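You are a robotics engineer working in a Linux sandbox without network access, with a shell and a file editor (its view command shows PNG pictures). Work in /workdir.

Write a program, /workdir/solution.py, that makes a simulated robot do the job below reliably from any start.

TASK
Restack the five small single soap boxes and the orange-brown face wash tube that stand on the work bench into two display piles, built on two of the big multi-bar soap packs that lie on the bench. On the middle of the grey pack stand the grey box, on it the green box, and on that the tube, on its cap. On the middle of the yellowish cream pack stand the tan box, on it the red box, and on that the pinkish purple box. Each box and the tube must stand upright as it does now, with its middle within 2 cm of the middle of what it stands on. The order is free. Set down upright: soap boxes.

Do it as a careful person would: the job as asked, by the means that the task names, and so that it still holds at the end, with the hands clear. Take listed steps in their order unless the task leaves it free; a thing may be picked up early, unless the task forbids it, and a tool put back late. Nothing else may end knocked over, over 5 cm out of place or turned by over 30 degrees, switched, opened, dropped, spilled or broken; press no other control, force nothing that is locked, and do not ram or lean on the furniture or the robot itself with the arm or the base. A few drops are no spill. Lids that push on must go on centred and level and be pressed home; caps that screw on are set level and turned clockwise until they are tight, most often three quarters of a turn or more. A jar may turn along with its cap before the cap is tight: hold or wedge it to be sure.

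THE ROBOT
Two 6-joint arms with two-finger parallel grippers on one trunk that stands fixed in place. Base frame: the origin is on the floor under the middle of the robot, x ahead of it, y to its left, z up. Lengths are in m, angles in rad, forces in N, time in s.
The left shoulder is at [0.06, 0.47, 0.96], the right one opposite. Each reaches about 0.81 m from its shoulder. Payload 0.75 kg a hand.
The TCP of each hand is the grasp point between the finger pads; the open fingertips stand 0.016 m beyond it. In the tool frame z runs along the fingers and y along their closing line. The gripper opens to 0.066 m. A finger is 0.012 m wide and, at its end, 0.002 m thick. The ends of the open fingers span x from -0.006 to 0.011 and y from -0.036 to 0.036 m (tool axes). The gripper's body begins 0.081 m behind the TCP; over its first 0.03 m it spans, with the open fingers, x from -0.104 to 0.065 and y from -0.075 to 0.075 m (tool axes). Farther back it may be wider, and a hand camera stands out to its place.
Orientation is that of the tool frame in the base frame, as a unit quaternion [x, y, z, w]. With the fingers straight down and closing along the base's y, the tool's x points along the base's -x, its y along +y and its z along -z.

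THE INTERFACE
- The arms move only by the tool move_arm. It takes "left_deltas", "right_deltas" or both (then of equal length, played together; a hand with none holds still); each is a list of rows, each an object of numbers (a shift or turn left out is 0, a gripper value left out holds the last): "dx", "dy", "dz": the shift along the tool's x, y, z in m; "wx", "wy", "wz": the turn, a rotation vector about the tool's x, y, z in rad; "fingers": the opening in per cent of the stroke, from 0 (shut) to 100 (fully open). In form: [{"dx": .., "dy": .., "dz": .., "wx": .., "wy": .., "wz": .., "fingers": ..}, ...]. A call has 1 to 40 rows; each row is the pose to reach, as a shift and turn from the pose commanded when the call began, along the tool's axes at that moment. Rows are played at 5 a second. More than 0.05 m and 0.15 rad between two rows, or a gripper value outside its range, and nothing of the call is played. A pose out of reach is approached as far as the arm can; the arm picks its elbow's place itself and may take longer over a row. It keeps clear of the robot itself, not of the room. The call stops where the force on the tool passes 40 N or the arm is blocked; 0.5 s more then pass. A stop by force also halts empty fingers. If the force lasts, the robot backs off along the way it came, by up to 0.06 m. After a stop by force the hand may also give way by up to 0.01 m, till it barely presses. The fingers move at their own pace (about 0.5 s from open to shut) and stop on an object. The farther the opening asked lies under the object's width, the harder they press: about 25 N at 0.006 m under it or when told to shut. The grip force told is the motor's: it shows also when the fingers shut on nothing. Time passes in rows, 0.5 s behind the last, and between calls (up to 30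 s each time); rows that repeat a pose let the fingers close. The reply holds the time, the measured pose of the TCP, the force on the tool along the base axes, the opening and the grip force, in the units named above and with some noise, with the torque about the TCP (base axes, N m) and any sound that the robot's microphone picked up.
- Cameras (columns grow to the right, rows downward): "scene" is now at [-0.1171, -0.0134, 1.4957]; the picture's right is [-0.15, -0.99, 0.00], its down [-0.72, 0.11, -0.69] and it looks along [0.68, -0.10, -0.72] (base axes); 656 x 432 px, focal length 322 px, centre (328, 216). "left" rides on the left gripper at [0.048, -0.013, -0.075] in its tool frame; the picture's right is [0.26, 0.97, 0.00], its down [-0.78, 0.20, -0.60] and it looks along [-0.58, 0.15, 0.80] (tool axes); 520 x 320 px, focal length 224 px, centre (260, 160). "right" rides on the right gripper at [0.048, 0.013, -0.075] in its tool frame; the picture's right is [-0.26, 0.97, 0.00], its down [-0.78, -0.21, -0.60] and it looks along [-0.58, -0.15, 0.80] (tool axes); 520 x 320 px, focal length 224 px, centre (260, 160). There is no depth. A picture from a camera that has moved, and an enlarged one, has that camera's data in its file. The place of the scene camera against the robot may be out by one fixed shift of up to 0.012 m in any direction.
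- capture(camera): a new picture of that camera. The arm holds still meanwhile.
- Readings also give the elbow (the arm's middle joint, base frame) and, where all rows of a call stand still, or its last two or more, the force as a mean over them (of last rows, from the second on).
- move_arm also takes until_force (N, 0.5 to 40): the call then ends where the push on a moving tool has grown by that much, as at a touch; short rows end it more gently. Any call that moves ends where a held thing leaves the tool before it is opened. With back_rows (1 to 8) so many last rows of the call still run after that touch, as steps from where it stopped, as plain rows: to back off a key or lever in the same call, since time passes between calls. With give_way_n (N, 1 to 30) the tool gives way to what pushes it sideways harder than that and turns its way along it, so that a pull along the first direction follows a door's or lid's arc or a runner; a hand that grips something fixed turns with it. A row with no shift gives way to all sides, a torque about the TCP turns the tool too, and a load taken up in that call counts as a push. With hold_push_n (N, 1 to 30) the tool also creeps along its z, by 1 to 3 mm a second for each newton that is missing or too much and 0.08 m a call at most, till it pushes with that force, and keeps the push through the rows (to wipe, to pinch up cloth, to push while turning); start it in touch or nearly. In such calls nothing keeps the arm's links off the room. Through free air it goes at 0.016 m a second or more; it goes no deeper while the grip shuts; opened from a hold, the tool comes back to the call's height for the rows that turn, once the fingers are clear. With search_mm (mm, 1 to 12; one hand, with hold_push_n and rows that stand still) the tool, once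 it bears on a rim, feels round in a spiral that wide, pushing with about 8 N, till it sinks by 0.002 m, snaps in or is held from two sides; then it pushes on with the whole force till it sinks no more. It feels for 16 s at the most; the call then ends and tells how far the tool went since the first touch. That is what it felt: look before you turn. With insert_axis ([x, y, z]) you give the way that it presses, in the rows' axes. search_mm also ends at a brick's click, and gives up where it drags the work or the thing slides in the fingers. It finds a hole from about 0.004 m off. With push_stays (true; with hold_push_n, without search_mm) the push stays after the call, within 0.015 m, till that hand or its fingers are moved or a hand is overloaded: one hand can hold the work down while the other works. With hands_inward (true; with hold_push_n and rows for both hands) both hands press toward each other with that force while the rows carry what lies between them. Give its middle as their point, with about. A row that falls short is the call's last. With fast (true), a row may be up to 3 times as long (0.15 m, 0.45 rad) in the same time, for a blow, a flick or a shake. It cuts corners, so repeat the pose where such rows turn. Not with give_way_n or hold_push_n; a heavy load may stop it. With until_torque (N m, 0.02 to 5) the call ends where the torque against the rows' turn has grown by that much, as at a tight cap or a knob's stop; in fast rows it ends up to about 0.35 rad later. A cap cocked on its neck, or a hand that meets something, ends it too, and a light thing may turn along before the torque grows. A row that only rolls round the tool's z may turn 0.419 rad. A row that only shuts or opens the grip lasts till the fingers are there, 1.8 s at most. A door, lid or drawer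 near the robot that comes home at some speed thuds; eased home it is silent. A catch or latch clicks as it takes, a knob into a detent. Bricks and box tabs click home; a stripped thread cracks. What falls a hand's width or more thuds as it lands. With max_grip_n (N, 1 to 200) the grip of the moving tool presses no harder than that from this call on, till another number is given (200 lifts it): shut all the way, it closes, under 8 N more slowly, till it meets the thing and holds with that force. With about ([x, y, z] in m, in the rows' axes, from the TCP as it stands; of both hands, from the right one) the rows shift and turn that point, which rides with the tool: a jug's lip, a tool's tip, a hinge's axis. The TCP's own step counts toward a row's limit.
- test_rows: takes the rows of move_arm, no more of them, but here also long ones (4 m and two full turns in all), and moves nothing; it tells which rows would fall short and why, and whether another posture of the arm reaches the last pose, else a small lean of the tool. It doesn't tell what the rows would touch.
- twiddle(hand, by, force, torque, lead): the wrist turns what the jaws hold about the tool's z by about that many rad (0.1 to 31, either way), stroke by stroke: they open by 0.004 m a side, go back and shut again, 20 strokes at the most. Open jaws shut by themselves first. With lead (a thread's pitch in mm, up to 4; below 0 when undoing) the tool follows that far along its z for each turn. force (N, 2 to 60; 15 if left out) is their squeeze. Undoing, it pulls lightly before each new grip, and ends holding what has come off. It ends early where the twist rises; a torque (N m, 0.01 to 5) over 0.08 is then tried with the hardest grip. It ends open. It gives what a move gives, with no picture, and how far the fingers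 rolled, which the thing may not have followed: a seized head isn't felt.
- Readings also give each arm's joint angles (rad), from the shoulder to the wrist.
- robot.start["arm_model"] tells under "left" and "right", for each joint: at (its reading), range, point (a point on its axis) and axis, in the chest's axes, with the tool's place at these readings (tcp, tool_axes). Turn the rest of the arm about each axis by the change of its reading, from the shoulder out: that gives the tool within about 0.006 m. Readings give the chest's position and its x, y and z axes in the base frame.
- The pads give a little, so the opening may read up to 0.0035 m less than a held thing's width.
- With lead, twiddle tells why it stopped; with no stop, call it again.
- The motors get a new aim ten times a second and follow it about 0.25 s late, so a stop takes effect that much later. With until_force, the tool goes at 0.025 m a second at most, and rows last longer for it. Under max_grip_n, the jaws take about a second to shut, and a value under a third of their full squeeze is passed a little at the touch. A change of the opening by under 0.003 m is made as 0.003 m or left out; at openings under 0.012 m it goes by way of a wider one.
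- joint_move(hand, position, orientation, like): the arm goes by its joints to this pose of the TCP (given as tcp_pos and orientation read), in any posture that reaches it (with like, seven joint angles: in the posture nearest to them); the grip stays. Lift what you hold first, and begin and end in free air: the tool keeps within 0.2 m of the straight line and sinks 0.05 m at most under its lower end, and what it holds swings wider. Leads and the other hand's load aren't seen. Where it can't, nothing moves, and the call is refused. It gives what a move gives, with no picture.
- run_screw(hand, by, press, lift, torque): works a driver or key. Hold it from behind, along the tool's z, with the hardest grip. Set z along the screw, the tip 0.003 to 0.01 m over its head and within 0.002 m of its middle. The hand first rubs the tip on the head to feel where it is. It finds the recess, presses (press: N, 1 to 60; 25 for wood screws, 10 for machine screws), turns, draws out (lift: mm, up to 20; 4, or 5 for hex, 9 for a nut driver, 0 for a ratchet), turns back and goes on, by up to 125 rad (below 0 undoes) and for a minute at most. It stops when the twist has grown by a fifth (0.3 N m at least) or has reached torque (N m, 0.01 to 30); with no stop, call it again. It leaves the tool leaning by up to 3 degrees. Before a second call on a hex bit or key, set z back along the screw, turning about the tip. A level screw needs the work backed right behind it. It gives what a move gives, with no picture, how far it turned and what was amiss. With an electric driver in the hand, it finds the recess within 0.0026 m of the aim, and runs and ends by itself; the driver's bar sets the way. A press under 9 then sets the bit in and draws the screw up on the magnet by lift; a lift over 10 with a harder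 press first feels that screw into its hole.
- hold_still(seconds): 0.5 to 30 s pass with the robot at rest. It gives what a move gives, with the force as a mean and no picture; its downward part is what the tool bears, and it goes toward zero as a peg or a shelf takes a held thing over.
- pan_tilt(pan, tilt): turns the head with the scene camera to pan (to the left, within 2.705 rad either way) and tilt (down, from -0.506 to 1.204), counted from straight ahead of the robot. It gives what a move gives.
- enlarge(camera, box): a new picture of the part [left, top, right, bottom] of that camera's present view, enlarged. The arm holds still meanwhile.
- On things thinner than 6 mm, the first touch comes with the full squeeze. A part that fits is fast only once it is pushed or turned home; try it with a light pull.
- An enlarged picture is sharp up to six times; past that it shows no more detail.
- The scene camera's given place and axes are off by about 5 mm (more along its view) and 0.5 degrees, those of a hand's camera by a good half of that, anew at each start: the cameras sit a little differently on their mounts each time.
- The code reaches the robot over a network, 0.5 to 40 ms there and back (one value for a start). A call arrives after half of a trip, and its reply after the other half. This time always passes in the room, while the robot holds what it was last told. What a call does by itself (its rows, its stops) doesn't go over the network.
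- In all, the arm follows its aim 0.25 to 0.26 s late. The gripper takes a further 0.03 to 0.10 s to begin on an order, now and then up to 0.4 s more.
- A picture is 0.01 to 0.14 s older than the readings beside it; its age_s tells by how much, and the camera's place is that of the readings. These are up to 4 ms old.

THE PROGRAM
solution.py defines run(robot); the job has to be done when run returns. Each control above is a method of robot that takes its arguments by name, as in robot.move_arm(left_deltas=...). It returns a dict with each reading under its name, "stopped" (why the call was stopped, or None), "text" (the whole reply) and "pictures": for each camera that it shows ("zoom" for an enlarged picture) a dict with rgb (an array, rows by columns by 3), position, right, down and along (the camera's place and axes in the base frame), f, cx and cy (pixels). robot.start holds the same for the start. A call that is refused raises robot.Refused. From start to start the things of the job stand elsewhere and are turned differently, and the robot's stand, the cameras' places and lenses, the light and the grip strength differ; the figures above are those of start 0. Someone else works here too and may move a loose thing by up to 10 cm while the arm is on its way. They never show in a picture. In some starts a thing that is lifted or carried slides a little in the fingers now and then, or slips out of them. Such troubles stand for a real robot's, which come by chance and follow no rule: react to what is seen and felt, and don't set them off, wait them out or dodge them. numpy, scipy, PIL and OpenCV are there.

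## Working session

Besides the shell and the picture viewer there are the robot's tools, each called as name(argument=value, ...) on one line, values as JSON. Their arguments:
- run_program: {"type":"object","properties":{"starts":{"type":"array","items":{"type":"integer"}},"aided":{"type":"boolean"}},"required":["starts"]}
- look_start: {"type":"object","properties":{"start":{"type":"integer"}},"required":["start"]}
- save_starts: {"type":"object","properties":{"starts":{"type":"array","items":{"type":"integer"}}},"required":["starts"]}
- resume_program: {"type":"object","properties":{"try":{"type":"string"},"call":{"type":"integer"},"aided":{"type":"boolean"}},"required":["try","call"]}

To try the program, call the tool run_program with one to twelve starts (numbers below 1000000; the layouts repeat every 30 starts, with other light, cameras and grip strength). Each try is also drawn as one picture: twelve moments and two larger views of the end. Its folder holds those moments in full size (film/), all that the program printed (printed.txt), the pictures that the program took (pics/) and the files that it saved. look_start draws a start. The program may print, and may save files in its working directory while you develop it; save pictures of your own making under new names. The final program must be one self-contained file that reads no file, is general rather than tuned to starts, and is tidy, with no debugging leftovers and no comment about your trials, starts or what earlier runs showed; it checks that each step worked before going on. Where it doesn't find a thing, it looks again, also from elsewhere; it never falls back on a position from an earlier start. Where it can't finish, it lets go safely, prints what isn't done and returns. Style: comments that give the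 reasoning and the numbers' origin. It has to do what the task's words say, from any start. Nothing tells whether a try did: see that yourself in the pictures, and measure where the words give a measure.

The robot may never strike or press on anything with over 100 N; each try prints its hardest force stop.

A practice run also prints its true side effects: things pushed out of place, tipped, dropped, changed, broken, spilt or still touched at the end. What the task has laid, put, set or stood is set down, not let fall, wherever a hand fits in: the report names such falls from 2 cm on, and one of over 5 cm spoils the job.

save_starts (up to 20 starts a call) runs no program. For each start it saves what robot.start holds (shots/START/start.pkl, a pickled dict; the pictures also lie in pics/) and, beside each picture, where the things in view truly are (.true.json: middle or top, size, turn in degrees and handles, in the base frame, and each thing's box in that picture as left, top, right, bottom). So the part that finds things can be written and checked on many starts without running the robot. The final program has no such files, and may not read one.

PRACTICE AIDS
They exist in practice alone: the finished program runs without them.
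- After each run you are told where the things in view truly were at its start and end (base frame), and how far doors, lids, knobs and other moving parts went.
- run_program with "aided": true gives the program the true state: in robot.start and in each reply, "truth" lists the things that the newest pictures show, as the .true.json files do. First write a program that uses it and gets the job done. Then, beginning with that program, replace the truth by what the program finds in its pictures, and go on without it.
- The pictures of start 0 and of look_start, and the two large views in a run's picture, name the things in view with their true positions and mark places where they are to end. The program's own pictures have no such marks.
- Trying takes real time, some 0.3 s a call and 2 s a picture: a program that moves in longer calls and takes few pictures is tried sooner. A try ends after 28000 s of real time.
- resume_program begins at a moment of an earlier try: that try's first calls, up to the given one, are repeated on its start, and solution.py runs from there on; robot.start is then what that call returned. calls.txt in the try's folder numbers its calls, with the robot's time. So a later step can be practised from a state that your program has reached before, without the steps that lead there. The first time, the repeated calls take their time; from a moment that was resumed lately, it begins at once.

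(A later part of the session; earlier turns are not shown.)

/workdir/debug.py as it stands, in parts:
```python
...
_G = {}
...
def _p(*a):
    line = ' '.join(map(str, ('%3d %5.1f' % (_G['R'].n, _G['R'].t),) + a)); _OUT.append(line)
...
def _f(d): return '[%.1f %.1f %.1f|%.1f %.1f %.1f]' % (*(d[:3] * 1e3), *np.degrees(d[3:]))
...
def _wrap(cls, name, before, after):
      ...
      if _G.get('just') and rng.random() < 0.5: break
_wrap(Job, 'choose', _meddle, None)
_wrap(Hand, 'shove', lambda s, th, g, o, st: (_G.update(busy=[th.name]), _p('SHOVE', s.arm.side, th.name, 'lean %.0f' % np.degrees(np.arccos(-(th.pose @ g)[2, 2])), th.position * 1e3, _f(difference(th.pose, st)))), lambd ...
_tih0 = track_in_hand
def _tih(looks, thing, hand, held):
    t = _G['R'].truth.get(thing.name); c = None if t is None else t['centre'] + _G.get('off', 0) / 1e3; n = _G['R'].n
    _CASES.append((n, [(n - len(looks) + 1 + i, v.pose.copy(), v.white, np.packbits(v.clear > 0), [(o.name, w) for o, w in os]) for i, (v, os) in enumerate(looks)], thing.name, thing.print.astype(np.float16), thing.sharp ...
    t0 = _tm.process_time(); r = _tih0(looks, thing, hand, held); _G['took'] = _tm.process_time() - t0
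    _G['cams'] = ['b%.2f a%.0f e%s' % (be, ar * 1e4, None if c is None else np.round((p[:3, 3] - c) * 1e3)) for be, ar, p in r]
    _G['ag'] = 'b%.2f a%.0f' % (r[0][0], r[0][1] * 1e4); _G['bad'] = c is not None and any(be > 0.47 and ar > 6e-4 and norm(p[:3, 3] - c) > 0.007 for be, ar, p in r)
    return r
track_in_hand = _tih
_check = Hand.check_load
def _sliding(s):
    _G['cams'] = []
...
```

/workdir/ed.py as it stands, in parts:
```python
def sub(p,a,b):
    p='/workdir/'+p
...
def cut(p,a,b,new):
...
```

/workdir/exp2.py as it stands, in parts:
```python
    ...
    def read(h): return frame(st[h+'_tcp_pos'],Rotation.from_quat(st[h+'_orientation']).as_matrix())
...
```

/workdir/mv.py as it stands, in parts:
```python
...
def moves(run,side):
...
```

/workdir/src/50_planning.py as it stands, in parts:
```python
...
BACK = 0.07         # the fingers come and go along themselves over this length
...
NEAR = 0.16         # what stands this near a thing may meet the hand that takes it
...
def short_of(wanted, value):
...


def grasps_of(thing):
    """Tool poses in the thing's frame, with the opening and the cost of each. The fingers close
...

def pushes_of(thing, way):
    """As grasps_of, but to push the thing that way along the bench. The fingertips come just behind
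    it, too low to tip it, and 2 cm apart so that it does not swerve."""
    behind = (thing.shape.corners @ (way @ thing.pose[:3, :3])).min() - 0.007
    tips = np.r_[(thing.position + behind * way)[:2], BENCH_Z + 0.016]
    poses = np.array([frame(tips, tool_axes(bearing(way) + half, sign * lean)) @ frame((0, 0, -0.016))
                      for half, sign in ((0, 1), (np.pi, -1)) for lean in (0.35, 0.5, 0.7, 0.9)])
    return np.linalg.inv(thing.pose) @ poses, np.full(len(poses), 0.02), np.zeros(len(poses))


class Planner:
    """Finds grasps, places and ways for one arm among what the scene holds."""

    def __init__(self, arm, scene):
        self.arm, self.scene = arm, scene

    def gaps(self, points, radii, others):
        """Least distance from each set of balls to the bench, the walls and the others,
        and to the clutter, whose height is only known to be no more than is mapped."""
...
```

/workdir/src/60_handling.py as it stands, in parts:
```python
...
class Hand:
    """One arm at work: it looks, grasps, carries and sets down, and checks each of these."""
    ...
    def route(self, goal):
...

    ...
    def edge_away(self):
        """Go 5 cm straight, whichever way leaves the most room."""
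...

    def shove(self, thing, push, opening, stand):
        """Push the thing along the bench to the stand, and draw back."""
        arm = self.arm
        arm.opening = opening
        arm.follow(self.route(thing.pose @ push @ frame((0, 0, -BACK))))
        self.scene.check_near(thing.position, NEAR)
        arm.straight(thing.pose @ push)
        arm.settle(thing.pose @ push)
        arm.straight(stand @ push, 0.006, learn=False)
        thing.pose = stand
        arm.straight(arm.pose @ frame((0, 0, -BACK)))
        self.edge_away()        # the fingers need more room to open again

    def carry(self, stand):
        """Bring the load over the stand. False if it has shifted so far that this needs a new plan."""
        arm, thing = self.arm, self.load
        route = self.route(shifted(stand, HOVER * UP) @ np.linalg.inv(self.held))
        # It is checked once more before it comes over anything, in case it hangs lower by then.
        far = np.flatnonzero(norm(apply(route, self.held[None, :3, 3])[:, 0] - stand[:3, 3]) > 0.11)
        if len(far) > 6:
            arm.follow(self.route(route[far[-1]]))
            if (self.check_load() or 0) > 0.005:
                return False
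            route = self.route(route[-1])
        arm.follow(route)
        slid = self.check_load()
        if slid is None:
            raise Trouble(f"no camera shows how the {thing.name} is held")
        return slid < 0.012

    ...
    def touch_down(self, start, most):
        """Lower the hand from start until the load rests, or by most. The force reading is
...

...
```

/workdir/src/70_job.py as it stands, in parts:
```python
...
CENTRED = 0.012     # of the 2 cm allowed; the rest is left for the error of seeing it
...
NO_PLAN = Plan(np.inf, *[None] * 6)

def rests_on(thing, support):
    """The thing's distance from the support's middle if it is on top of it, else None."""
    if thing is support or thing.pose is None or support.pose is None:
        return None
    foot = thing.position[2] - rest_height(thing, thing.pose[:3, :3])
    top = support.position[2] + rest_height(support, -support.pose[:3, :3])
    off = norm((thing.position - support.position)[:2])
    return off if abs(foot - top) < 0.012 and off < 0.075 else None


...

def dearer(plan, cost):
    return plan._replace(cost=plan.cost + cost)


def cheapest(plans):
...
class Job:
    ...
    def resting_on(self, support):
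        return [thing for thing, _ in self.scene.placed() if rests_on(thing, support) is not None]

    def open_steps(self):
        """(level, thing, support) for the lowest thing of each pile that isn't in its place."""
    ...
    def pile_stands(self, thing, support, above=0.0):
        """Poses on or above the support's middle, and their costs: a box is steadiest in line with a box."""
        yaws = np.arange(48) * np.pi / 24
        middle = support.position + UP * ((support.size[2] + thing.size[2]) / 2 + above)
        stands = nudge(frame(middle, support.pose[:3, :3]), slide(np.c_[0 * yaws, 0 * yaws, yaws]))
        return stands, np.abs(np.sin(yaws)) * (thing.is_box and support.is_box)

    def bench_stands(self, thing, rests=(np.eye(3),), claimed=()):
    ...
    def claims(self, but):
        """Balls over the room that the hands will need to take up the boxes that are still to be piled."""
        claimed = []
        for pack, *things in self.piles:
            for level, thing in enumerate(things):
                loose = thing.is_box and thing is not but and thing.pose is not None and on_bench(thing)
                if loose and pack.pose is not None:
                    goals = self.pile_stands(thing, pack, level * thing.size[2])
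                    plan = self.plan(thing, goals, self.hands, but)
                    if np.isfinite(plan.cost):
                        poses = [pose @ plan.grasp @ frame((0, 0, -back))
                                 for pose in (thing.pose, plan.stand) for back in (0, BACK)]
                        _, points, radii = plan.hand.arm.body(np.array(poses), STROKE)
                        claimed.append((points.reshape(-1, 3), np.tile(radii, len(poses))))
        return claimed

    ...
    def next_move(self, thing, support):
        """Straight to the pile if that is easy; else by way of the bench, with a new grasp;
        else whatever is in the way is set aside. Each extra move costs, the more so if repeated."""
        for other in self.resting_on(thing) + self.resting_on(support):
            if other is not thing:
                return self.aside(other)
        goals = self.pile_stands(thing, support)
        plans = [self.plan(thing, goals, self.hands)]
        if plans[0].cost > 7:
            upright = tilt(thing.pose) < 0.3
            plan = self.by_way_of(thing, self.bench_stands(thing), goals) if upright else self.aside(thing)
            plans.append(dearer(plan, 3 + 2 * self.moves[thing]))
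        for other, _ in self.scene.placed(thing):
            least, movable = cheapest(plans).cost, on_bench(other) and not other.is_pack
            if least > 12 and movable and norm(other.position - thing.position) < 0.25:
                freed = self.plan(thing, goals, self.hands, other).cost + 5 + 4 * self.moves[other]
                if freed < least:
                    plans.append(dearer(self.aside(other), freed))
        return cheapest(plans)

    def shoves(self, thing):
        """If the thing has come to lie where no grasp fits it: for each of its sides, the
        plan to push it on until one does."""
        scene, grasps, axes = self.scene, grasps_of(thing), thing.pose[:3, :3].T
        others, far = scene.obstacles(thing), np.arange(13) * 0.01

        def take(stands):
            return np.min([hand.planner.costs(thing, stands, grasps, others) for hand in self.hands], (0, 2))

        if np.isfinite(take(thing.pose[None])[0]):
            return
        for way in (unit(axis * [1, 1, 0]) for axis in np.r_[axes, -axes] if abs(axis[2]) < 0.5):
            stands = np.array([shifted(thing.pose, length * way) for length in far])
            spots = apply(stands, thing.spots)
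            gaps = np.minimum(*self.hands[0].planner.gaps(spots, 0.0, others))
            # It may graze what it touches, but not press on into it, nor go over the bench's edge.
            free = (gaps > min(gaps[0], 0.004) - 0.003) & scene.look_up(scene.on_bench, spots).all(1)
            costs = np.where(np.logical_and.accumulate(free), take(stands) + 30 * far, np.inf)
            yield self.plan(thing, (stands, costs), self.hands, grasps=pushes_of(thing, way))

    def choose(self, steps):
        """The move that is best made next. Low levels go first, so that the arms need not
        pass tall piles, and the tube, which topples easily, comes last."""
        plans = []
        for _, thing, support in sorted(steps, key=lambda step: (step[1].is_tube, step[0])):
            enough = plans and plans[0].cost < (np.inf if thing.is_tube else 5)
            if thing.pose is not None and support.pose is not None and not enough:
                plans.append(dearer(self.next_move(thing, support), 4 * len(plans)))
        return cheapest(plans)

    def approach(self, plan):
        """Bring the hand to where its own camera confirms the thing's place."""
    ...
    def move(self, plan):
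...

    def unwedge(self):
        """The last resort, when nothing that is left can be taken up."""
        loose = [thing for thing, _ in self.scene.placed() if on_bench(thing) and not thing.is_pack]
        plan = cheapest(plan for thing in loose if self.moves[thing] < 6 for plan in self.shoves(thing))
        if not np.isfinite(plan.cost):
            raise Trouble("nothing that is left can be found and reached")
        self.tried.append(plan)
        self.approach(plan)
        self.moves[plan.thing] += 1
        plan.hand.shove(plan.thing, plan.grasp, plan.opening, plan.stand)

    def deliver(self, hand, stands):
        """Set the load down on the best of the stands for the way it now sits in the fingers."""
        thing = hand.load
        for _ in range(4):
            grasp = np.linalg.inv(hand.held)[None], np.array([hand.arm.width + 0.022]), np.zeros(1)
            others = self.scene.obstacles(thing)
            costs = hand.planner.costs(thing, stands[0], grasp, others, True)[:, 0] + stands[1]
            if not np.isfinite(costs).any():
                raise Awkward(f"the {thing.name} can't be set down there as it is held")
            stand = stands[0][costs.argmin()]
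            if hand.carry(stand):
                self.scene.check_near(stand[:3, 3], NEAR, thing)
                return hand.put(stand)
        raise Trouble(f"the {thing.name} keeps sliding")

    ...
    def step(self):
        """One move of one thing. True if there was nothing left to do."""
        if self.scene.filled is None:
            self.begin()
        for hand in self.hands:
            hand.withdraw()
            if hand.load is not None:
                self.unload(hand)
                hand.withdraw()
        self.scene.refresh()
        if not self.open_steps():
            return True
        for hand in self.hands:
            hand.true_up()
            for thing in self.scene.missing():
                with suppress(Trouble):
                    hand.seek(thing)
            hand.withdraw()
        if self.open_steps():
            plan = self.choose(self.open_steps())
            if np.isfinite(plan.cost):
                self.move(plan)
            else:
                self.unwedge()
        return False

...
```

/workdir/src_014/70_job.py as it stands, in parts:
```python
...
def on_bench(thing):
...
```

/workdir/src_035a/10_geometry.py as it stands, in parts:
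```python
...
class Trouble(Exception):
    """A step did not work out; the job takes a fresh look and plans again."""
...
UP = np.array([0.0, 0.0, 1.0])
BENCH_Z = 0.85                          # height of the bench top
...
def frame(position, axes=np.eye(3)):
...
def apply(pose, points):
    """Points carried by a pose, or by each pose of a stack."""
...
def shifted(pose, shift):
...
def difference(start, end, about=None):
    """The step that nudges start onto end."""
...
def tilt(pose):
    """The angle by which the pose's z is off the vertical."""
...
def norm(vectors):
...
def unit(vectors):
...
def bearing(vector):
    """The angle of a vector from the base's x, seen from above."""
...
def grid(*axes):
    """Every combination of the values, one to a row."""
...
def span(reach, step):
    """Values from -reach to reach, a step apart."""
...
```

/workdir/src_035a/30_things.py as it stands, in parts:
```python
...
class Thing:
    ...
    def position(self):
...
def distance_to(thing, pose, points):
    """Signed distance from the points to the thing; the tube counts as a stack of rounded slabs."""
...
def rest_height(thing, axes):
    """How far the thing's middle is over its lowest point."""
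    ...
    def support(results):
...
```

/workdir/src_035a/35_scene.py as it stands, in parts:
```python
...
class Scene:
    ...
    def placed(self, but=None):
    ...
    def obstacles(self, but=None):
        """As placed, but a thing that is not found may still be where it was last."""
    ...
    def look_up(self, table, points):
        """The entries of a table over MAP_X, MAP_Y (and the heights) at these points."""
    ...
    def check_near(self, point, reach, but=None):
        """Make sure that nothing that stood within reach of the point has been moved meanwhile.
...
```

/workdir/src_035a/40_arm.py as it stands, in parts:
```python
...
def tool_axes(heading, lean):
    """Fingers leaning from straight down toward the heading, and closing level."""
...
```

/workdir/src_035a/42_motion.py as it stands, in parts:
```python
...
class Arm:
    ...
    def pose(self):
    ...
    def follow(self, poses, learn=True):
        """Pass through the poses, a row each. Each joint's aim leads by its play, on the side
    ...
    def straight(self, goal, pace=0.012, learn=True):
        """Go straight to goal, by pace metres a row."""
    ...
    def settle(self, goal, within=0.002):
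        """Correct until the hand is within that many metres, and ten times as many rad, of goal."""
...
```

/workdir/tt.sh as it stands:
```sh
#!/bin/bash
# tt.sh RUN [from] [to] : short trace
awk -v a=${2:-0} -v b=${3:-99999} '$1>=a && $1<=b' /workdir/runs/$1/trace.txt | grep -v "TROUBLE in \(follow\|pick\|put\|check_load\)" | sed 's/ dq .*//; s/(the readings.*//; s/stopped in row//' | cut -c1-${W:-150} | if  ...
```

View /workdir/runs/035_start14/film.png

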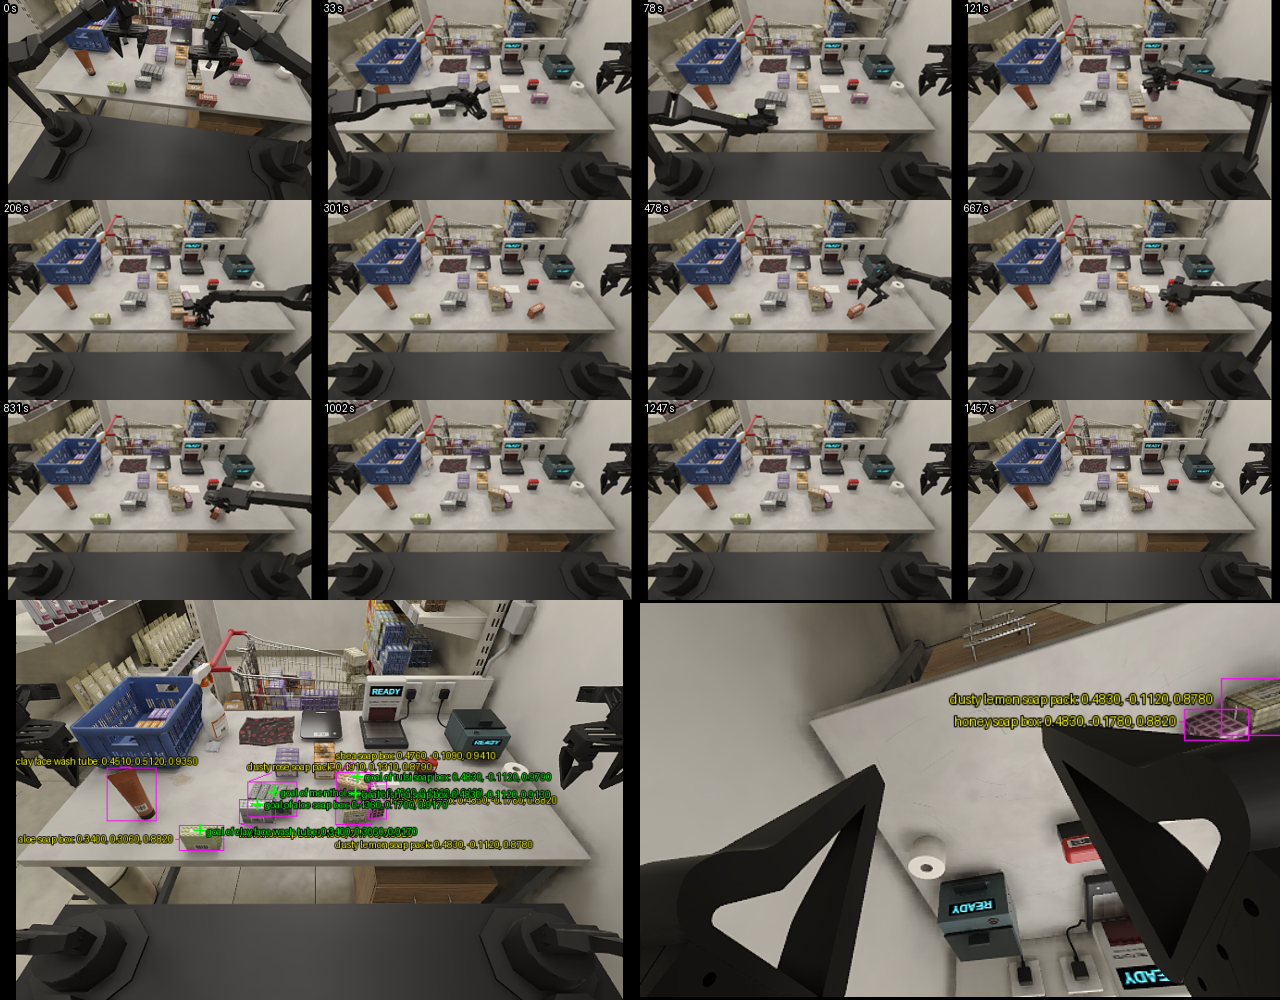

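```bash
cd /workdir && python - <<'P'
from ed import *
cut('src/50_planning.py','def pushes_of','class Planner','''def pushes_of(thing, way):
    """As grasps_of, but to push the thing that way along the bench with the fingers nearly shut.
    Their tips come to the middle of its back, too low to tip it, from behind or from either side."""
    behind = (thing.shape.corners @ (way @ thing.pose[:3, :3])).min() - 0.008
    tips = np.r_[(thing.position + behind * way)[:2], BENCH_Z + 0.018]
    poses = np.array([frame(tips, tool_axes(bearing(way) + swing + half, sign * lean)) @ frame((0, 0, -0.016))
                      for half, sign in ((0, 1), (np.pi, -1))
                      for swing, lean in grid(span(0.9, 0.3), (0.5, 0.7, 0.9))])
    return np.linalg.inv(thing.pose) @ poses, np.full(len(poses), 0.004), np.zeros(len(poses))


''')
cut('src/70_job.py','def rests_on','def dearer','''def offset(thing, support):
    """The thing's distance from the support's middle if its foot is level with that top, else infinite."""
    if thing is support or thing.pose is None or support.pose is None:
        return np.inf
    foot = thing.position[2] - rest_height(thing, thing.pose[:3, :3])
    top = support.position[2] + rest_height(support, -support.pose[:3, :3])
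    return norm((thing.position - support.position)[:2]) if abs(foot - top) < 0.012 else np.inf


def stands_on(thing, support):
    return offset(thing, support) < CENTRED and tilt(thing.pose) < 0.1


''')
sub('src/70_job.py','''        return [thing for thing, _ in self.scene.placed() if rests_on(thing, support) is not None]
''','''        """What is on top of the support. Packs and boxes are about as tall, so the nearest counts."""
        things = self.scene.things.values()
        return [thing for thing in things
                if offset(thing, support) == min(offset(thing, other) for other in things) < 0.075]

    def loose(self):
        return [thing for thing, _ in self.scene.placed() if on_bench(thing) and not thing.is_pack]
''')
sub('src/70_job.py','''        """Poses on or above the support's middle, and their costs: a box is steadiest in line with a box."""
''','''        """Poses on or above the support's middle, and their costs: a box is steadiest in line
        with a box, and must not catch on a neighbour that is taller than its support."""
''')
sub('src/70_job.py','''        return stands, np.abs(np.sin(yaws)) * (thing.is_box and support.is_box)
''','''        costs, spots = np.abs(np.sin(yaws)) * (thing.is_box and support.is_box), apply(stands, thing.spots)
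        for other in self.loose():
            if other is not thing:
                costs += (short_of(0.015, distance_to(other, other.pose, spots).min(1)) / 0.002) ** 2
        return stands, costs
''')
sub('src/70_job.py','''                loose = thing.is_box and thing is not but and thing.pose is not None and on_bench(thing)
                if loose and pack.pose is not None:
''','''                if thing.is_box and thing is not but and thing in self.loose() and pack.pose is not None:
''')
sub('src/70_job.py','''        for other, _ in self.scene.placed(thing):
            least, movable = cheapest(plans).cost, on_bench(other) and not other.is_pack
            if least > 12 and movable and norm(other.position - thing.position) < 0.25:
''','''        for other in self.loose():
            least = cheapest(plans).cost
            if least > 12 and other is not thing and norm(other.position - thing.position) < 0.25:
''')
cut('src/70_job.py','    def shoves(self','    def choose(self','''    def shoves(self, thing, movable):
        """If the thing has come to lie where no grasp fits it, even with the movable things
        gone: for each of its sides, the plan to push it on until one does."""
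        scene, grasps, axes = self.scene, grasps_of(thing), thing.pose[:3, :3].T
        others, far = scene.obstacles(thing), np.arange(13) * 0.01

        def take(stands, others):
            return np.min([hand.planner.costs(thing, stands, grasps, others) for hand in self.hands], (0, 2))

        if np.isfinite(take(thing.pose[None], [pair for pair in others if pair[0] not in movable])[0]):
            return
        for way in (unit(axis * [1, 1, 0]) for axis in np.r_[axes, -axes] if abs(axis[2]) < 0.5):
            stands = np.array([shifted(thing.pose, length * way) for length in far])
            spots = apply(stands, thing.spots)
            gaps = np.minimum(*self.hands[0].planner.gaps(spots, 0.0, others))
            # It may graze what it touches, but not press on into it, nor go over the bench's edge.
            free = (gaps > min(gaps[0], 0.004) - 0.004) & scene.look_up(scene.on_bench, spots).all(1)
            costs = np.where(np.logical_and.accumulate(free), take(stands, others) + 30 * far, np.inf)
            yield self.plan(thing, (stands, costs), self.hands, grasps=pushes_of(thing, way))

''')
cut('src/70_job.py','    def unwedge(self','    def deliver(self','''    def unwedge(self, movable=()):
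        """Push one thing free; False if there is none that needs it and allows it."""
        plan = cheapest(plan for thing in self.loose() if self.moves[thing] < 6
                        for plan in self.shoves(thing, movable))
        if plan is NO_PLAN:
            return False
        self.tried.append(plan)
        self.approach(plan)
        self.moves[plan.thing] += 1
        plan.hand.shove(plan.thing, plan.grasp, plan.opening, plan.stand)
        return True

''')
sub('src/70_job.py','''        if self.open_steps():
            plan = self.choose(self.open_steps())
            if np.isfinite(plan.cost):
                self.move(plan)
            else:
                self.unwedge()
''','''        # What is wedged against a pack is freed first, while the pile there is still low.
        if self.open_steps() and not self.unwedge(movable=self.loose()):
            plan = self.choose(self.open_steps())
            if np.isfinite(plan.cost):
                self.move(plan)
            elif not self.unwedge():
                raise Trouble("nothing that is left can be found and reached")
''')
P
grep -n "rests_on\|offset" src/*.py debug.py | grep -v "^src/30"; ./build.sh xb; awk 'length>110' src/*.py
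```

```text
src/70_job.py:9:def offset(thing, support):
src/70_job.py:19:    return offset(thing, support) < CENTRED and tilt(thing.pose) < 0.1
src/70_job.py:43:                if offset(thing, support) == min(offset(thing, other) for other in things) < 0.075]
2328 lines
```

run_program(starts=[176,3,14,22], aided=true)

```text
start 176: the program ran to its end; ended at 778 s after 710 calls; force stops 0; side effects: none; picture: runs/036_start176/film.png
truly, at the start (base frame, m): menthol soap box middle [0.46, 0.196, 0.882], turned 90.0 degrees; dusty rose soap pack middle [0.635, 0.232, 0.879], turned 96.0 degrees; shea soap box middle [0.434, 0.044, 0.882], turned 90.0 degrees; dusty lemon soap pack middle [0.508, -0.129, 0.878], turned -110.0 degrees; aloe soap box middle [0.564, 0.349, 0.882], turned 90.0 degrees; tulsi soap box middle [0.523, -0.293, 0.882], turned 90.0 degrees; honey soap box middle [0.578, -0.428, 0.882], turned 90.0 degrees; clay face wash tube middle [0.555, 0.445, 0.935], turned 158.0 degrees
truly, at the end (base frame, m): menthol soap box middle [0.636, 0.231, 0.941], turned -30.0 degrees; dusty rose soap pack middle [0.636, 0.232, 0.879], turned 96.0 degrees; shea soap box middle [0.511, -0.127, 0.938], turned 63.0 degrees; dusty lemon soap pack middle [0.508, -0.129, 0.878], turned -110.0 degrees; aloe soap box middle [0.636, 0.23, 1.005], turned -45.0 degrees; tulsi soap box middle [0.512, -0.127, 1.002], turned 63.0 degrees; honey soap box middle [0.515, -0.127, 1.066], turned 55.0 degrees; clay face wash tube middle [0.638, 0.231, 1.122], turned 128.0 degrees
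truly, parts that move: stamp's sprung foot slides from 0 (shut) to 12 (open) mm: -0 at the start, -0 to -0 on the way, -0 at the end; scan key slides from 0 (shut) to 2 (open) mm: -0 at the start, -0 to -0 on the way, -0 at the end; top pedestal drawer slides from 0 (shut) to 455 (open) mm: 0 at the start, 0 to 0 on the way, 0 at the end; spray bottle trigger turns from 0 (shut) to 20 (open) degrees: -0 at the start, -0 to -0 on the way, -0 at the end; kitchen scale tare button slides from 0 (shut) to 2 (open) mm: -0 at the start, -0 to -0 on the way, -0 at the end; label printer lid turns from 0 (shut) to 105 (open) degrees: -0 at the start, -0 to -0 on the way, -0 at the end
Trouble: the right hand is held back.
Both piles stand.

start 3: the program ran to its end; ended at 638 s after 580 calls; force stops 0; side effects: none; picture: runs/036_start3/film.png
truly, at the start (base frame, m): menthol soap box middle [0.476, 0.185, 0.882], turned 90.0 degrees; dusty rose soap pack middle [0.614, 0.162, 0.879], turned 100.0 degrees; shea soap box middle [0.457, -0.073, 0.882], turned 90.0 degrees; dusty lemon soap pack middle [0.606, -0.03, 0.878], turned 113.0 degrees; aloe soap box middle [0.527, 0.428, 0.882], turned 90.0 degrees; tulsi soap box middle [0.421, -0.224, 0.882], turned 90.0 degrees; honey soap box middle [0.605, -0.274, 0.882], turned 90.0 degrees; clay face wash tube middle [0.614, 0.511, 0.935], turned -14.0 degrees
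truly, at the end (base frame, m): menthol soap box middle [0.619, 0.162, 0.941], turned 129.0 degrees; dusty rose soap pack middle [0.618, 0.164, 0.879], turned 99.0 degrees; shea soap box middle [0.606, -0.031, 0.938], turned 121.0 degrees; dusty lemon soap pack middle [0.606, -0.03, 0.878], turned 113.0 degrees; aloe soap box middle [0.62, 0.161, 1.005], turned -50.0 degrees; tulsi soap box middle [0.608, -0.032, 1.002], turned -135.0 degrees; honey soap box middle [0.612, -0.033, 1.066], turned 61.0 degrees; clay face wash tube middle [0.62, 0.161, 1.122], turned -49.0 degrees
truly, parts that move: stamp's sprung foot slides from 0 (shut) to 12 (open) mm: -0 at the start, -0 to -0 on the way, -0 at the end; scan key slides from 0 (shut) to 2 (open) mm: -0 at the start, -0 to -0 on the way, -0 at the end; print key slides from 0 (shut) to 2 (open) mm: -0 at the start, -0 to -0 on the way, -0 at the end; top pedestal drawer slides from 0 (shut) to 455 (open) mm: 0 at the start, 0 to 0 on the way, 0 at the end; spray bottle trigger turns from 0 (shut) to 20 (open) degrees: -0 at the start, -0 to -0 on the way, -0 at the end; kitchen scale tare button slides from 0 (shut) to 2 (open) mm: -0 at the start, -0 to -0 on the way, -0 at the end; label printer lid turns from 0 (shut) to 105 (open) degrees: -0 at the start, -0 to -0 on the way, -0 at the end
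Both piles stand.

start 14: the program ran to its end; ended at 544 s after 485 calls; force stops 0; side effects: none; picture: runs/036_start14/film.png
truly, at the start (base frame, m): menthol soap box middle [0.399, 0.17, 0.882], turned 90.0 degrees; dusty rose soap pack middle [0.491, 0.131, 0.879], turned -10.0 degrees; shea soap box middle [0.372, -0.119, 0.882], turned 90.0 degrees; dusty lemon soap pack middle [0.483, -0.113, 0.878], turned -84.0 degrees; aloe soap box middle [0.34, 0.306, 0.882], turned 90.0 degrees; tulsi soap box middle [0.319, -0.183, 0.882], turned 90.0 degrees; honey soap box middle [0.495, -0.38, 0.882], turned 90.0 degrees; clay face wash tube middle [0.451, 0.512, 0.935], turned 121.0 degrees
truly, at the end (base frame, m): menthol soap box middle [0.495, 0.129, 0.941], turned 140.0 degrees; dusty rose soap pack middle [0.491, 0.131, 0.879], turned -10.0 degrees; shea soap box middle [0.484, -0.116, 0.938], turned 24.0 degrees; dusty lemon soap pack middle [0.483, -0.118, 0.878], turned -81.0 degrees; aloe soap box middle [0.495, 0.129, 1.005], turned 125.0 degrees; tulsi soap box middle [0.491, -0.054, 0.882], turned 12.0 degrees; honey soap box middle [0.495, -0.38, 0.882], turned 90.0 degrees; clay face wash tube middle [0.497, 0.129, 1.122], turned 103.0 degrees
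truly, parts that move: stamp's sprung foot slides from 0 (shut) to 12 (open) mm: -0 at the start, -0 to -0 on the way, -0 at the end; label printer lid turns from 0 (shut) to 105 (open) degrees: -0 at the start, -0 to -0 on the way, -0 at the end; scan key slides from 0 (shut) to 2 (open) mm: -0 at the start, -0 to -0 on the way, -0 at the end
Trouble: nothing that is left can be found and reached.
Trouble: nothing that is left can be found and reached.
Trouble: nothing that is left can be found and reached.
Trouble: nothing that is left can be found and reached.
Trouble: nothing that is left can be found and reached.
Trouble: nothing that is left can be found and reached.
Trouble: nothing that is left can be found and reached.
Not done: the red box is not seen to stand on the tan box.
Not done: the purple box is not seen to stand on the red box.

start 22: the program ran to its end; ended at 638 s after 573 calls; force stops 0; side effects: none; picture: runs/036_start22/film.png
truly, at the start (base frame, m): menthol soap box middle [0.449, 0.151, 0.882], turned 90.0 degrees; dusty rose soap pack middle [0.595, 0.264, 0.879], turned -16.0 degrees; shea soap box middle [0.458, -0.019, 0.882], turned 90.0 degrees; dusty lemon soap pack middle [0.605, 0.008, 0.878], turned -23.0 degrees; aloe soap box middle [0.472, 0.397, 0.882], turned 90.0 degrees; tulsi soap box middle [0.619, -0.275, 0.882], turned 90.0 degrees; honey soap box middle [0.458, -0.227, 0.882], turned 90.0 degrees; clay face wash tube middle [0.5, 0.481, 0.935], turned -1.0 degrees
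truly, at the end (base frame, m): menthol soap box middle [0.599, 0.264, 0.941], turned -14.0 degrees; dusty rose soap pack middle [0.595, 0.264, 0.879], turned -15.0 degrees; shea soap box middle [0.605, 0.008, 0.938], turned 120.0 degrees; dusty lemon soap pack middle [0.605, 0.008, 0.878], turned -23.0 degrees; aloe soap box middle [0.598, 0.264, 1.005], turned -30.0 degrees; tulsi soap box middle [0.606, 0.008, 1.002], turned -128.0 degrees; honey soap box middle [0.608, 0.009, 1.066], turned -128.0 degrees; clay face wash tube middle [0.599, 0.265, 1.122], turned 31.0 degrees
truly, parts that move: stamp's sprung foot slides from 0 (shut) to 12 (open) mm: -0 at the start, -0 to -0 on the way, -0 at the end; scan key slides from 0 (shut) to 2 (open) mm: -0 at the start, -0 to -0 on the way, -0 at the end; top pedestal drawer slides from 0 (shut) to 455 (open) mm: 0 at the start, 0 to 0 on the way, 0 at the end; kitchen scale tare button slides from 0 (shut) to 2 (open) mm: -0 at the start, -0 to -0 on the way, -0 at the end; spray bottle trigger turns from 0 (shut) to 20 (open) degrees: -0 at the start, -0 to -0 on the way, -0 at the end; print key slides from 0 (shut) to 2 (open) mm: -0 at the start, -0 to -0 on the way, -0 at the end; label printer lid turns from 0 (shut) to 105 (open) degrees: -0 at the start, -0 to -0 on the way, -0 at the end
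Both piles stand.
```

```bash
cd /workdir && for r in 176 3 22 14; do echo == $r; W=150 ./tt.sh 036_start$r | grep  "SHOVE\|WEDGED\|rouble\|TROUBLE\|truth\|BUG\|find\|real\|BAD\|stopped" | awk '/truth/{k=$5$6; if(k==p){next}; p=k} {k=$3$4$5$6$7$8; if (c[k]++<2) print}' | head -24; done
```

```text
== 176
 51  81.8 SHOVE left grey box lean 29 [466.3 198.4 881.7] [95.0 0.4 0.0|0.0 0.0 0.0]
 61 100.6 !! truth: grey box moved [0.46, 0.196, 0.882] -> [0.532, 0.166, 0.882] yaw 90.0->49.0 tilt 0
 75 100.6   find grey box 1.54 known err [ 0.1 -0.1 -0.3] tilt 0/0.0 [0.532, 0.166, 0.882] 0
 75 100.6 WEDGED grey box err [ 0.1 -0.1 -0.3] tilt 0/0.0
131 160.9 SHOVE right red box lean 29 [ 481.8 -214.6  882. ] [14.8 37.2 0.0|0.0 0.0 0.0]
141 177.3 !! truth: red box moved [0.475, -0.216, 0.882] -> [0.488, -0.185, 0.882] yaw 159.0->159.0 tilt 0
154 177.3   find red box 1.66 known err [ 0.4 -0.9 -0.3] tilt 0/0.0 [0.488, -0.185, 0.882] 0
154 177.3 WEDGED red box err [ 0.4 -0.9 -0.3] tilt 0/0.0
169 190.3 SHOVE right red box lean 52 [ 494.8 -183.5  881.7] [93.0 -36.8 0.0|0.0 0.0 0.0]
281 326.4 SAYS Trouble: the right hand is held back.
379 426.6 !! truth: green box moved [0.565, 0.348, 0.882] -> [0.564, 0.349, 0.912] yaw 90.0->90.0 tilt 1
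621 695.7 !! truth: purple box moved [0.578, -0.427, 0.882] -> [0.581, -0.427, 0.918] yaw 89.0->89.0 tilt 1
710 775.7 real 1183 s, cpu 268 s, pictures 465, mem 630
== 3
 50  82.6 SHOVE right red box lean 29 [ 415.1 -230.   881.7] [154.0 -0.7 0.0|0.0 0.0 0.0]
 62 105.3 !! truth: red box moved [0.421, -0.224, 0.882] -> [0.503, -0.186, 0.882] yaw 90.0->160.0 tilt 0
 76 105.3   find red box 1.72 known err [-0.1 -0.4 -0.3] tilt 0/0.0 [0.503, -0.186, 0.882] 0
 76 105.3 WEDGED red box err [-0.1 -0.4 -0.3] tilt 0/0.0
132 180.4 SHOVE left grey box lean 29 [492.1 130.4 882. ] [36.2 11.5 0.0|0.0 0.0 0.0]
143 198.3 !! truth: grey box moved [0.498, 0.137, 0.882] -> [0.535, 0.146, 0.882] yaw 107.0->99.0 tilt 0
143 198.3 !! truth: grey pack moved [0.614, 0.162, 0.879] -> [0.617, 0.164, 0.879] yaw 100.0->99.0 tilt 0
153 198.3 WEDGED grey box err [-0.4 -0.2 -0. ] tilt 0/0.0
168 210.4 SHOVE left grey box lean 29 [529.2 139.6 882. ] [15.0 -98.9 0.0|0.0 -0.0 -0.0]
179 230.4 !! truth: grey box moved [0.535, 0.146, 0.882] -> [0.562, 0.051, 0.882] yaw 99.0->119.0 tilt 0
193 230.4   find grey box 1.67 known err [ 0.2 -0.5 -0.3] tilt 0/0.0 [0.562, 0.051, 0.882] 0
580 635.4 real 952 s, cpu 212 s, pictures 377, mem 629
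== 22
 49  78.1 SHOVE right purple box lean 29 [ 446.9 -229.8  881.7] [130.0 -0.1 -0.0|-0.0 -0.0 -0.0]
 58  97.1 !! truth: purple box moved [0.458, -0.227, 0.882] -> [0.539, -0.192, 0.882] yaw 90.0->152.0 tilt 0
 70  97.1   find purple box 1.66 known err [ 0.1 -0.6 -0.3] tilt 0/0.0 [0.539, -0.192, 0.882] 0
 70  97.1 WEDGED purple box err [ 0.1 -0.6 -0.3] tilt 0/0.0
126 170.4 SHOVE left grey box lean 29 [495.8 271.7 882. ] [37.7 -10.1 0.0|0.0 0.0 0.0]
137 186.4 !! truth: grey box moved [0.506, 0.274, 0.882] -> [0.54, 0.27, 0.882] yaw -105.0->-105.0 tilt 0
147 186.4 WEDGED grey box err [ 1. -0.  0.] tilt 0/0.0
163 197.3 SHOVE left grey box lean 29 [529.9 267.1 882. ] [-23.4 -86.9 -0.0|0.0 0.0 0.0]
573 635.5 real 966 s, cpu 226 s, pictures 374, mem 620
== 14
118 140.1 SHOVE left red box lean 40 [487.6  -1.4 882. ] [6.1 -44.6 0.0|0.0 0.0 0.0]
132 161.1 !! truth: cream pack moved [0.483, -0.113, 0.878] -> [0.483, -0.118, 0.878] yaw -84.0->-81.0 tilt 0
132 161.1 !! truth: red box moved [0.484, -0.014, 0.882] -> [0.491, -0.054, 0.882] yaw 8.0->12.0 tilt 0
142 161.1 WEDGED red box err [ 1.  -0.1  0. ] tilt 0/0.0
147 168.2 SHOVE right tan box lean 40 [ 376.1 -107.1  881.7] [24.0 -0.0 0.0|0.0 0.0 0.0]
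158 185.7 !! truth: tan box moved [0.372, -0.119, 0.882] -> [0.394, -0.121, 0.882] yaw 90.0->96.0 tilt 0
168 185.7 WEDGED tan box err [ 0.5  0.  -0.3] tilt 0/0.0
184 200.1 SHOVE left tan box lean 52 [ 398.1 -109.1  881.7] [6.2 -59.6 -0.0|0.0 -0.0 0.1]
419 462.1 SAYS Trouble: nothing that is left can be found and reached.
430 462.1 SAYS Trouble: nothing that is left can be found and reached.
485 462.1 real 866 s, cpu 254 s, pictures 346, mem 627
```

View /workdir/runs/036_start14/film.png

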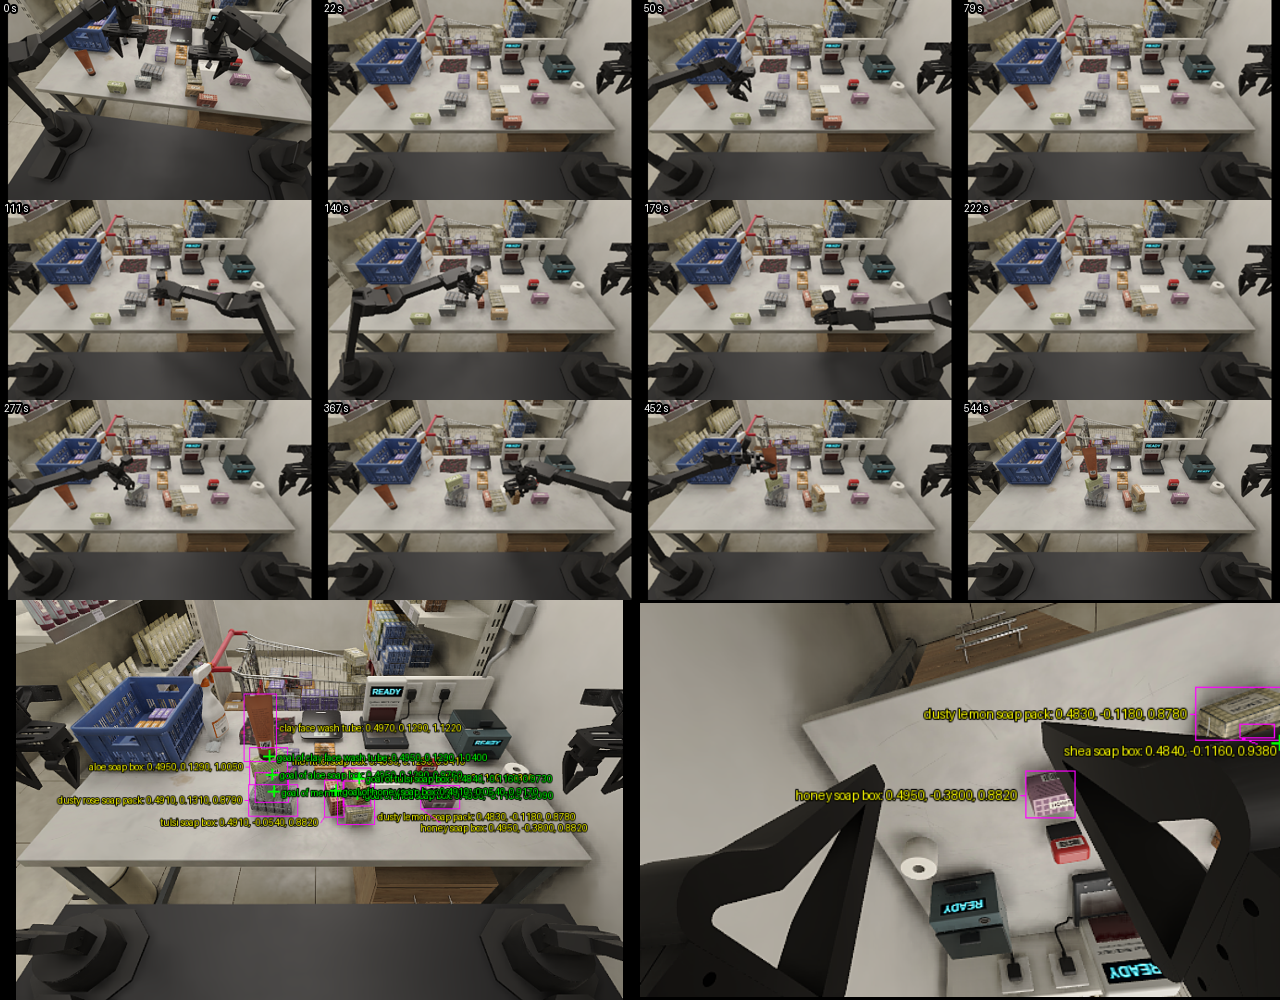

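```bash
cd /workdir && cp -r src src_036 && python - <<'P'
from ed import *
old=open('src/50_planning.py').read(); i=old.index('def pushes_of'); j=old.index('class Planner')
cut('src/50_planning.py','def pushes_of','class Planner','''def presses_of(thing):
    """As grasps_of, but to drag the thing: the fingertips, 2 cm apart, rest on its top."""
    top = thing.position + rest_height(thing, -thing.pose[:3, :3]) * UP
    poses = np.array([frame(top, tool_axes(heading, lean)) @ frame((0, 0, -0.016))
                      for heading, lean in grid(np.arange(12) * np.pi / 6, span(0.9, 0.3))])
    return np.linalg.inv(thing.pose) @ poses, np.full(len(poses), 0.02), np.zeros(len(poses))


''')
cut('src/60_handling.py','    def shove(self','    def carry(self','''    def drag(self, thing, press, opening, stand):
        """Press lightly on the thing and draw it along the bench to the stand: the fingers hold
        better than the bench does."""
        arm, start = self.arm, thing.pose @ press
        arm.opening = opening
        arm.follow(self.route(start @ frame((0, 0, -BACK))))
        self.scene.check_near(thing.position, NEAR)
        arm.straight(shifted(start, 0.006 * UP))
        arm.settle(shifted(start, 0.006 * UP))
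        self.touch_down(start, 0.02)
        start, way = shifted(arm.pose, -0.008 * UP), stand[:3, 3] - thing.position
        arm.follow([shifted(start, share * way) for share in np.linspace(0, 1, 20)], learn=False)
        thing.pose = stand
        arm.straight(shifted(arm.pose, BACK * UP), learn=False)

''')
cut('src/70_job.py','    def shoves(self','    def choose(self','''    def drag_plan(self, thing, movable):
        """If the thing has come to lie where no grasp fits it, even with the movable things gone,
        the plan to drag it until one does. It goes lengthwise, which doesn't tip it."""
        scene, grasps, axes = self.scene, grasps_of(thing), thing.pose[:3, :3]
        others, far = scene.obstacles(thing), np.outer([1, -1], np.arange(15) * 0.01)

        def take(stands, others):
            return np.min([hand.planner.costs(thing, stands, grasps, others) for hand in self.hands], (0, 2))

        if np.isfinite(take(thing.pose[None], [pair for pair in others if pair[0] not in movable])[0]):
            return NO_PLAN
        way = unit(axes[:, np.argmax(thing.size * (np.abs(axes[2]) < 0.5))] * [1, 1, 0])
        stands = np.array([shifted(thing.pose, length * way) for length in far.flat])
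        spots = apply(stands, thing.spots)
        gaps = np.minimum(*self.hands[0].planner.gaps(spots, 0.0, others))
        # It may graze what it touches, but not press on into it, nor go over the bench's edge.
        free = (gaps > min(gaps[0], 0.004) - 0.004) & scene.look_up(scene.on_bench, spots).all(1)
        free = np.logical_and.accumulate(free.reshape(far.shape), axis=1)
        costs = take(stands, others) + np.where(free, 30 * np.abs(far), np.inf).ravel()
        return self.plan(thing, (stands, costs), self.hands, grasps=presses_of(thing))

''')
cut('src/70_job.py','    def unwedge(self','    def deliver(self','''    def unwedge(self, movable=()):
        """Drag one thing free; False if there is none that needs it and allows it."""
        plan = cheapest(self.drag_plan(thing, movable) for thing in self.loose()
                        if self.moves[thing] < 6 and (thing.is_box or tilt(thing.pose) > 0.5))
        if not np.isfinite(plan.cost):
            return False
        self.tried.append(plan)
        self.approach(plan)
        self.moves[plan.thing] += 1
        plan.hand.drag(plan.thing, plan.grasp, plan.opening, plan.stand)
        return True

''')
# the practice set-up keeps its own push
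sub('debug.py',"_wrap(Job, 'choose', _meddle, None)\n","""_wrap(Job, 'choose', _meddle, None)
def pushes_of(thing, way):
    behind = (thing.shape.corners @ (way @ thing.pose[:3, :3])).min() - 0.007
    tips = np.r_[(thing.position + behind * way)[:2], BENCH_Z + 0.016]
    poses = np.array([frame(tips, tool_axes(bearing(way) + half, sign * lean)) @ frame((0, 0, -0.016)) for half, sign in ((0, 1), (np.pi, -1)) for lean in (0.35, 0.5, 0.7, 0.9)])
    return np.linalg.inv(thing.pose) @ poses, np.full(len(poses), 0.02), np.zeros(len(poses))
def _shove(self, thing, push, opening, stand):
    arm = self.arm; arm.opening = opening
    arm.follow(self.route(thing.pose @ push @ frame((0, 0, -BACK)))); arm.straight(thing.pose @ push); arm.settle(thing.pose @ push)
    arm.straight(stand @ push, 0.006, learn=False); thing.pose = stand; arm.straight(arm.pose @ frame((0, 0, -BACK))); self.edge_away()
Hand.shove = _shove
_wrap(Hand, 'drag', lambda s, th, g, o, st: (_G.update(busy=[]), _p('DRAG', s.arm.side, th.name, 'lean %.0f' % np.degrees(np.arccos(-(th.pose @ g)[2, 2])), th.position * 1e3, _f(difference(th.pose, st)))), None)
""")
P
./build.sh xb; awk 'length>110' src/*.py
```

```text
2339 lines
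```

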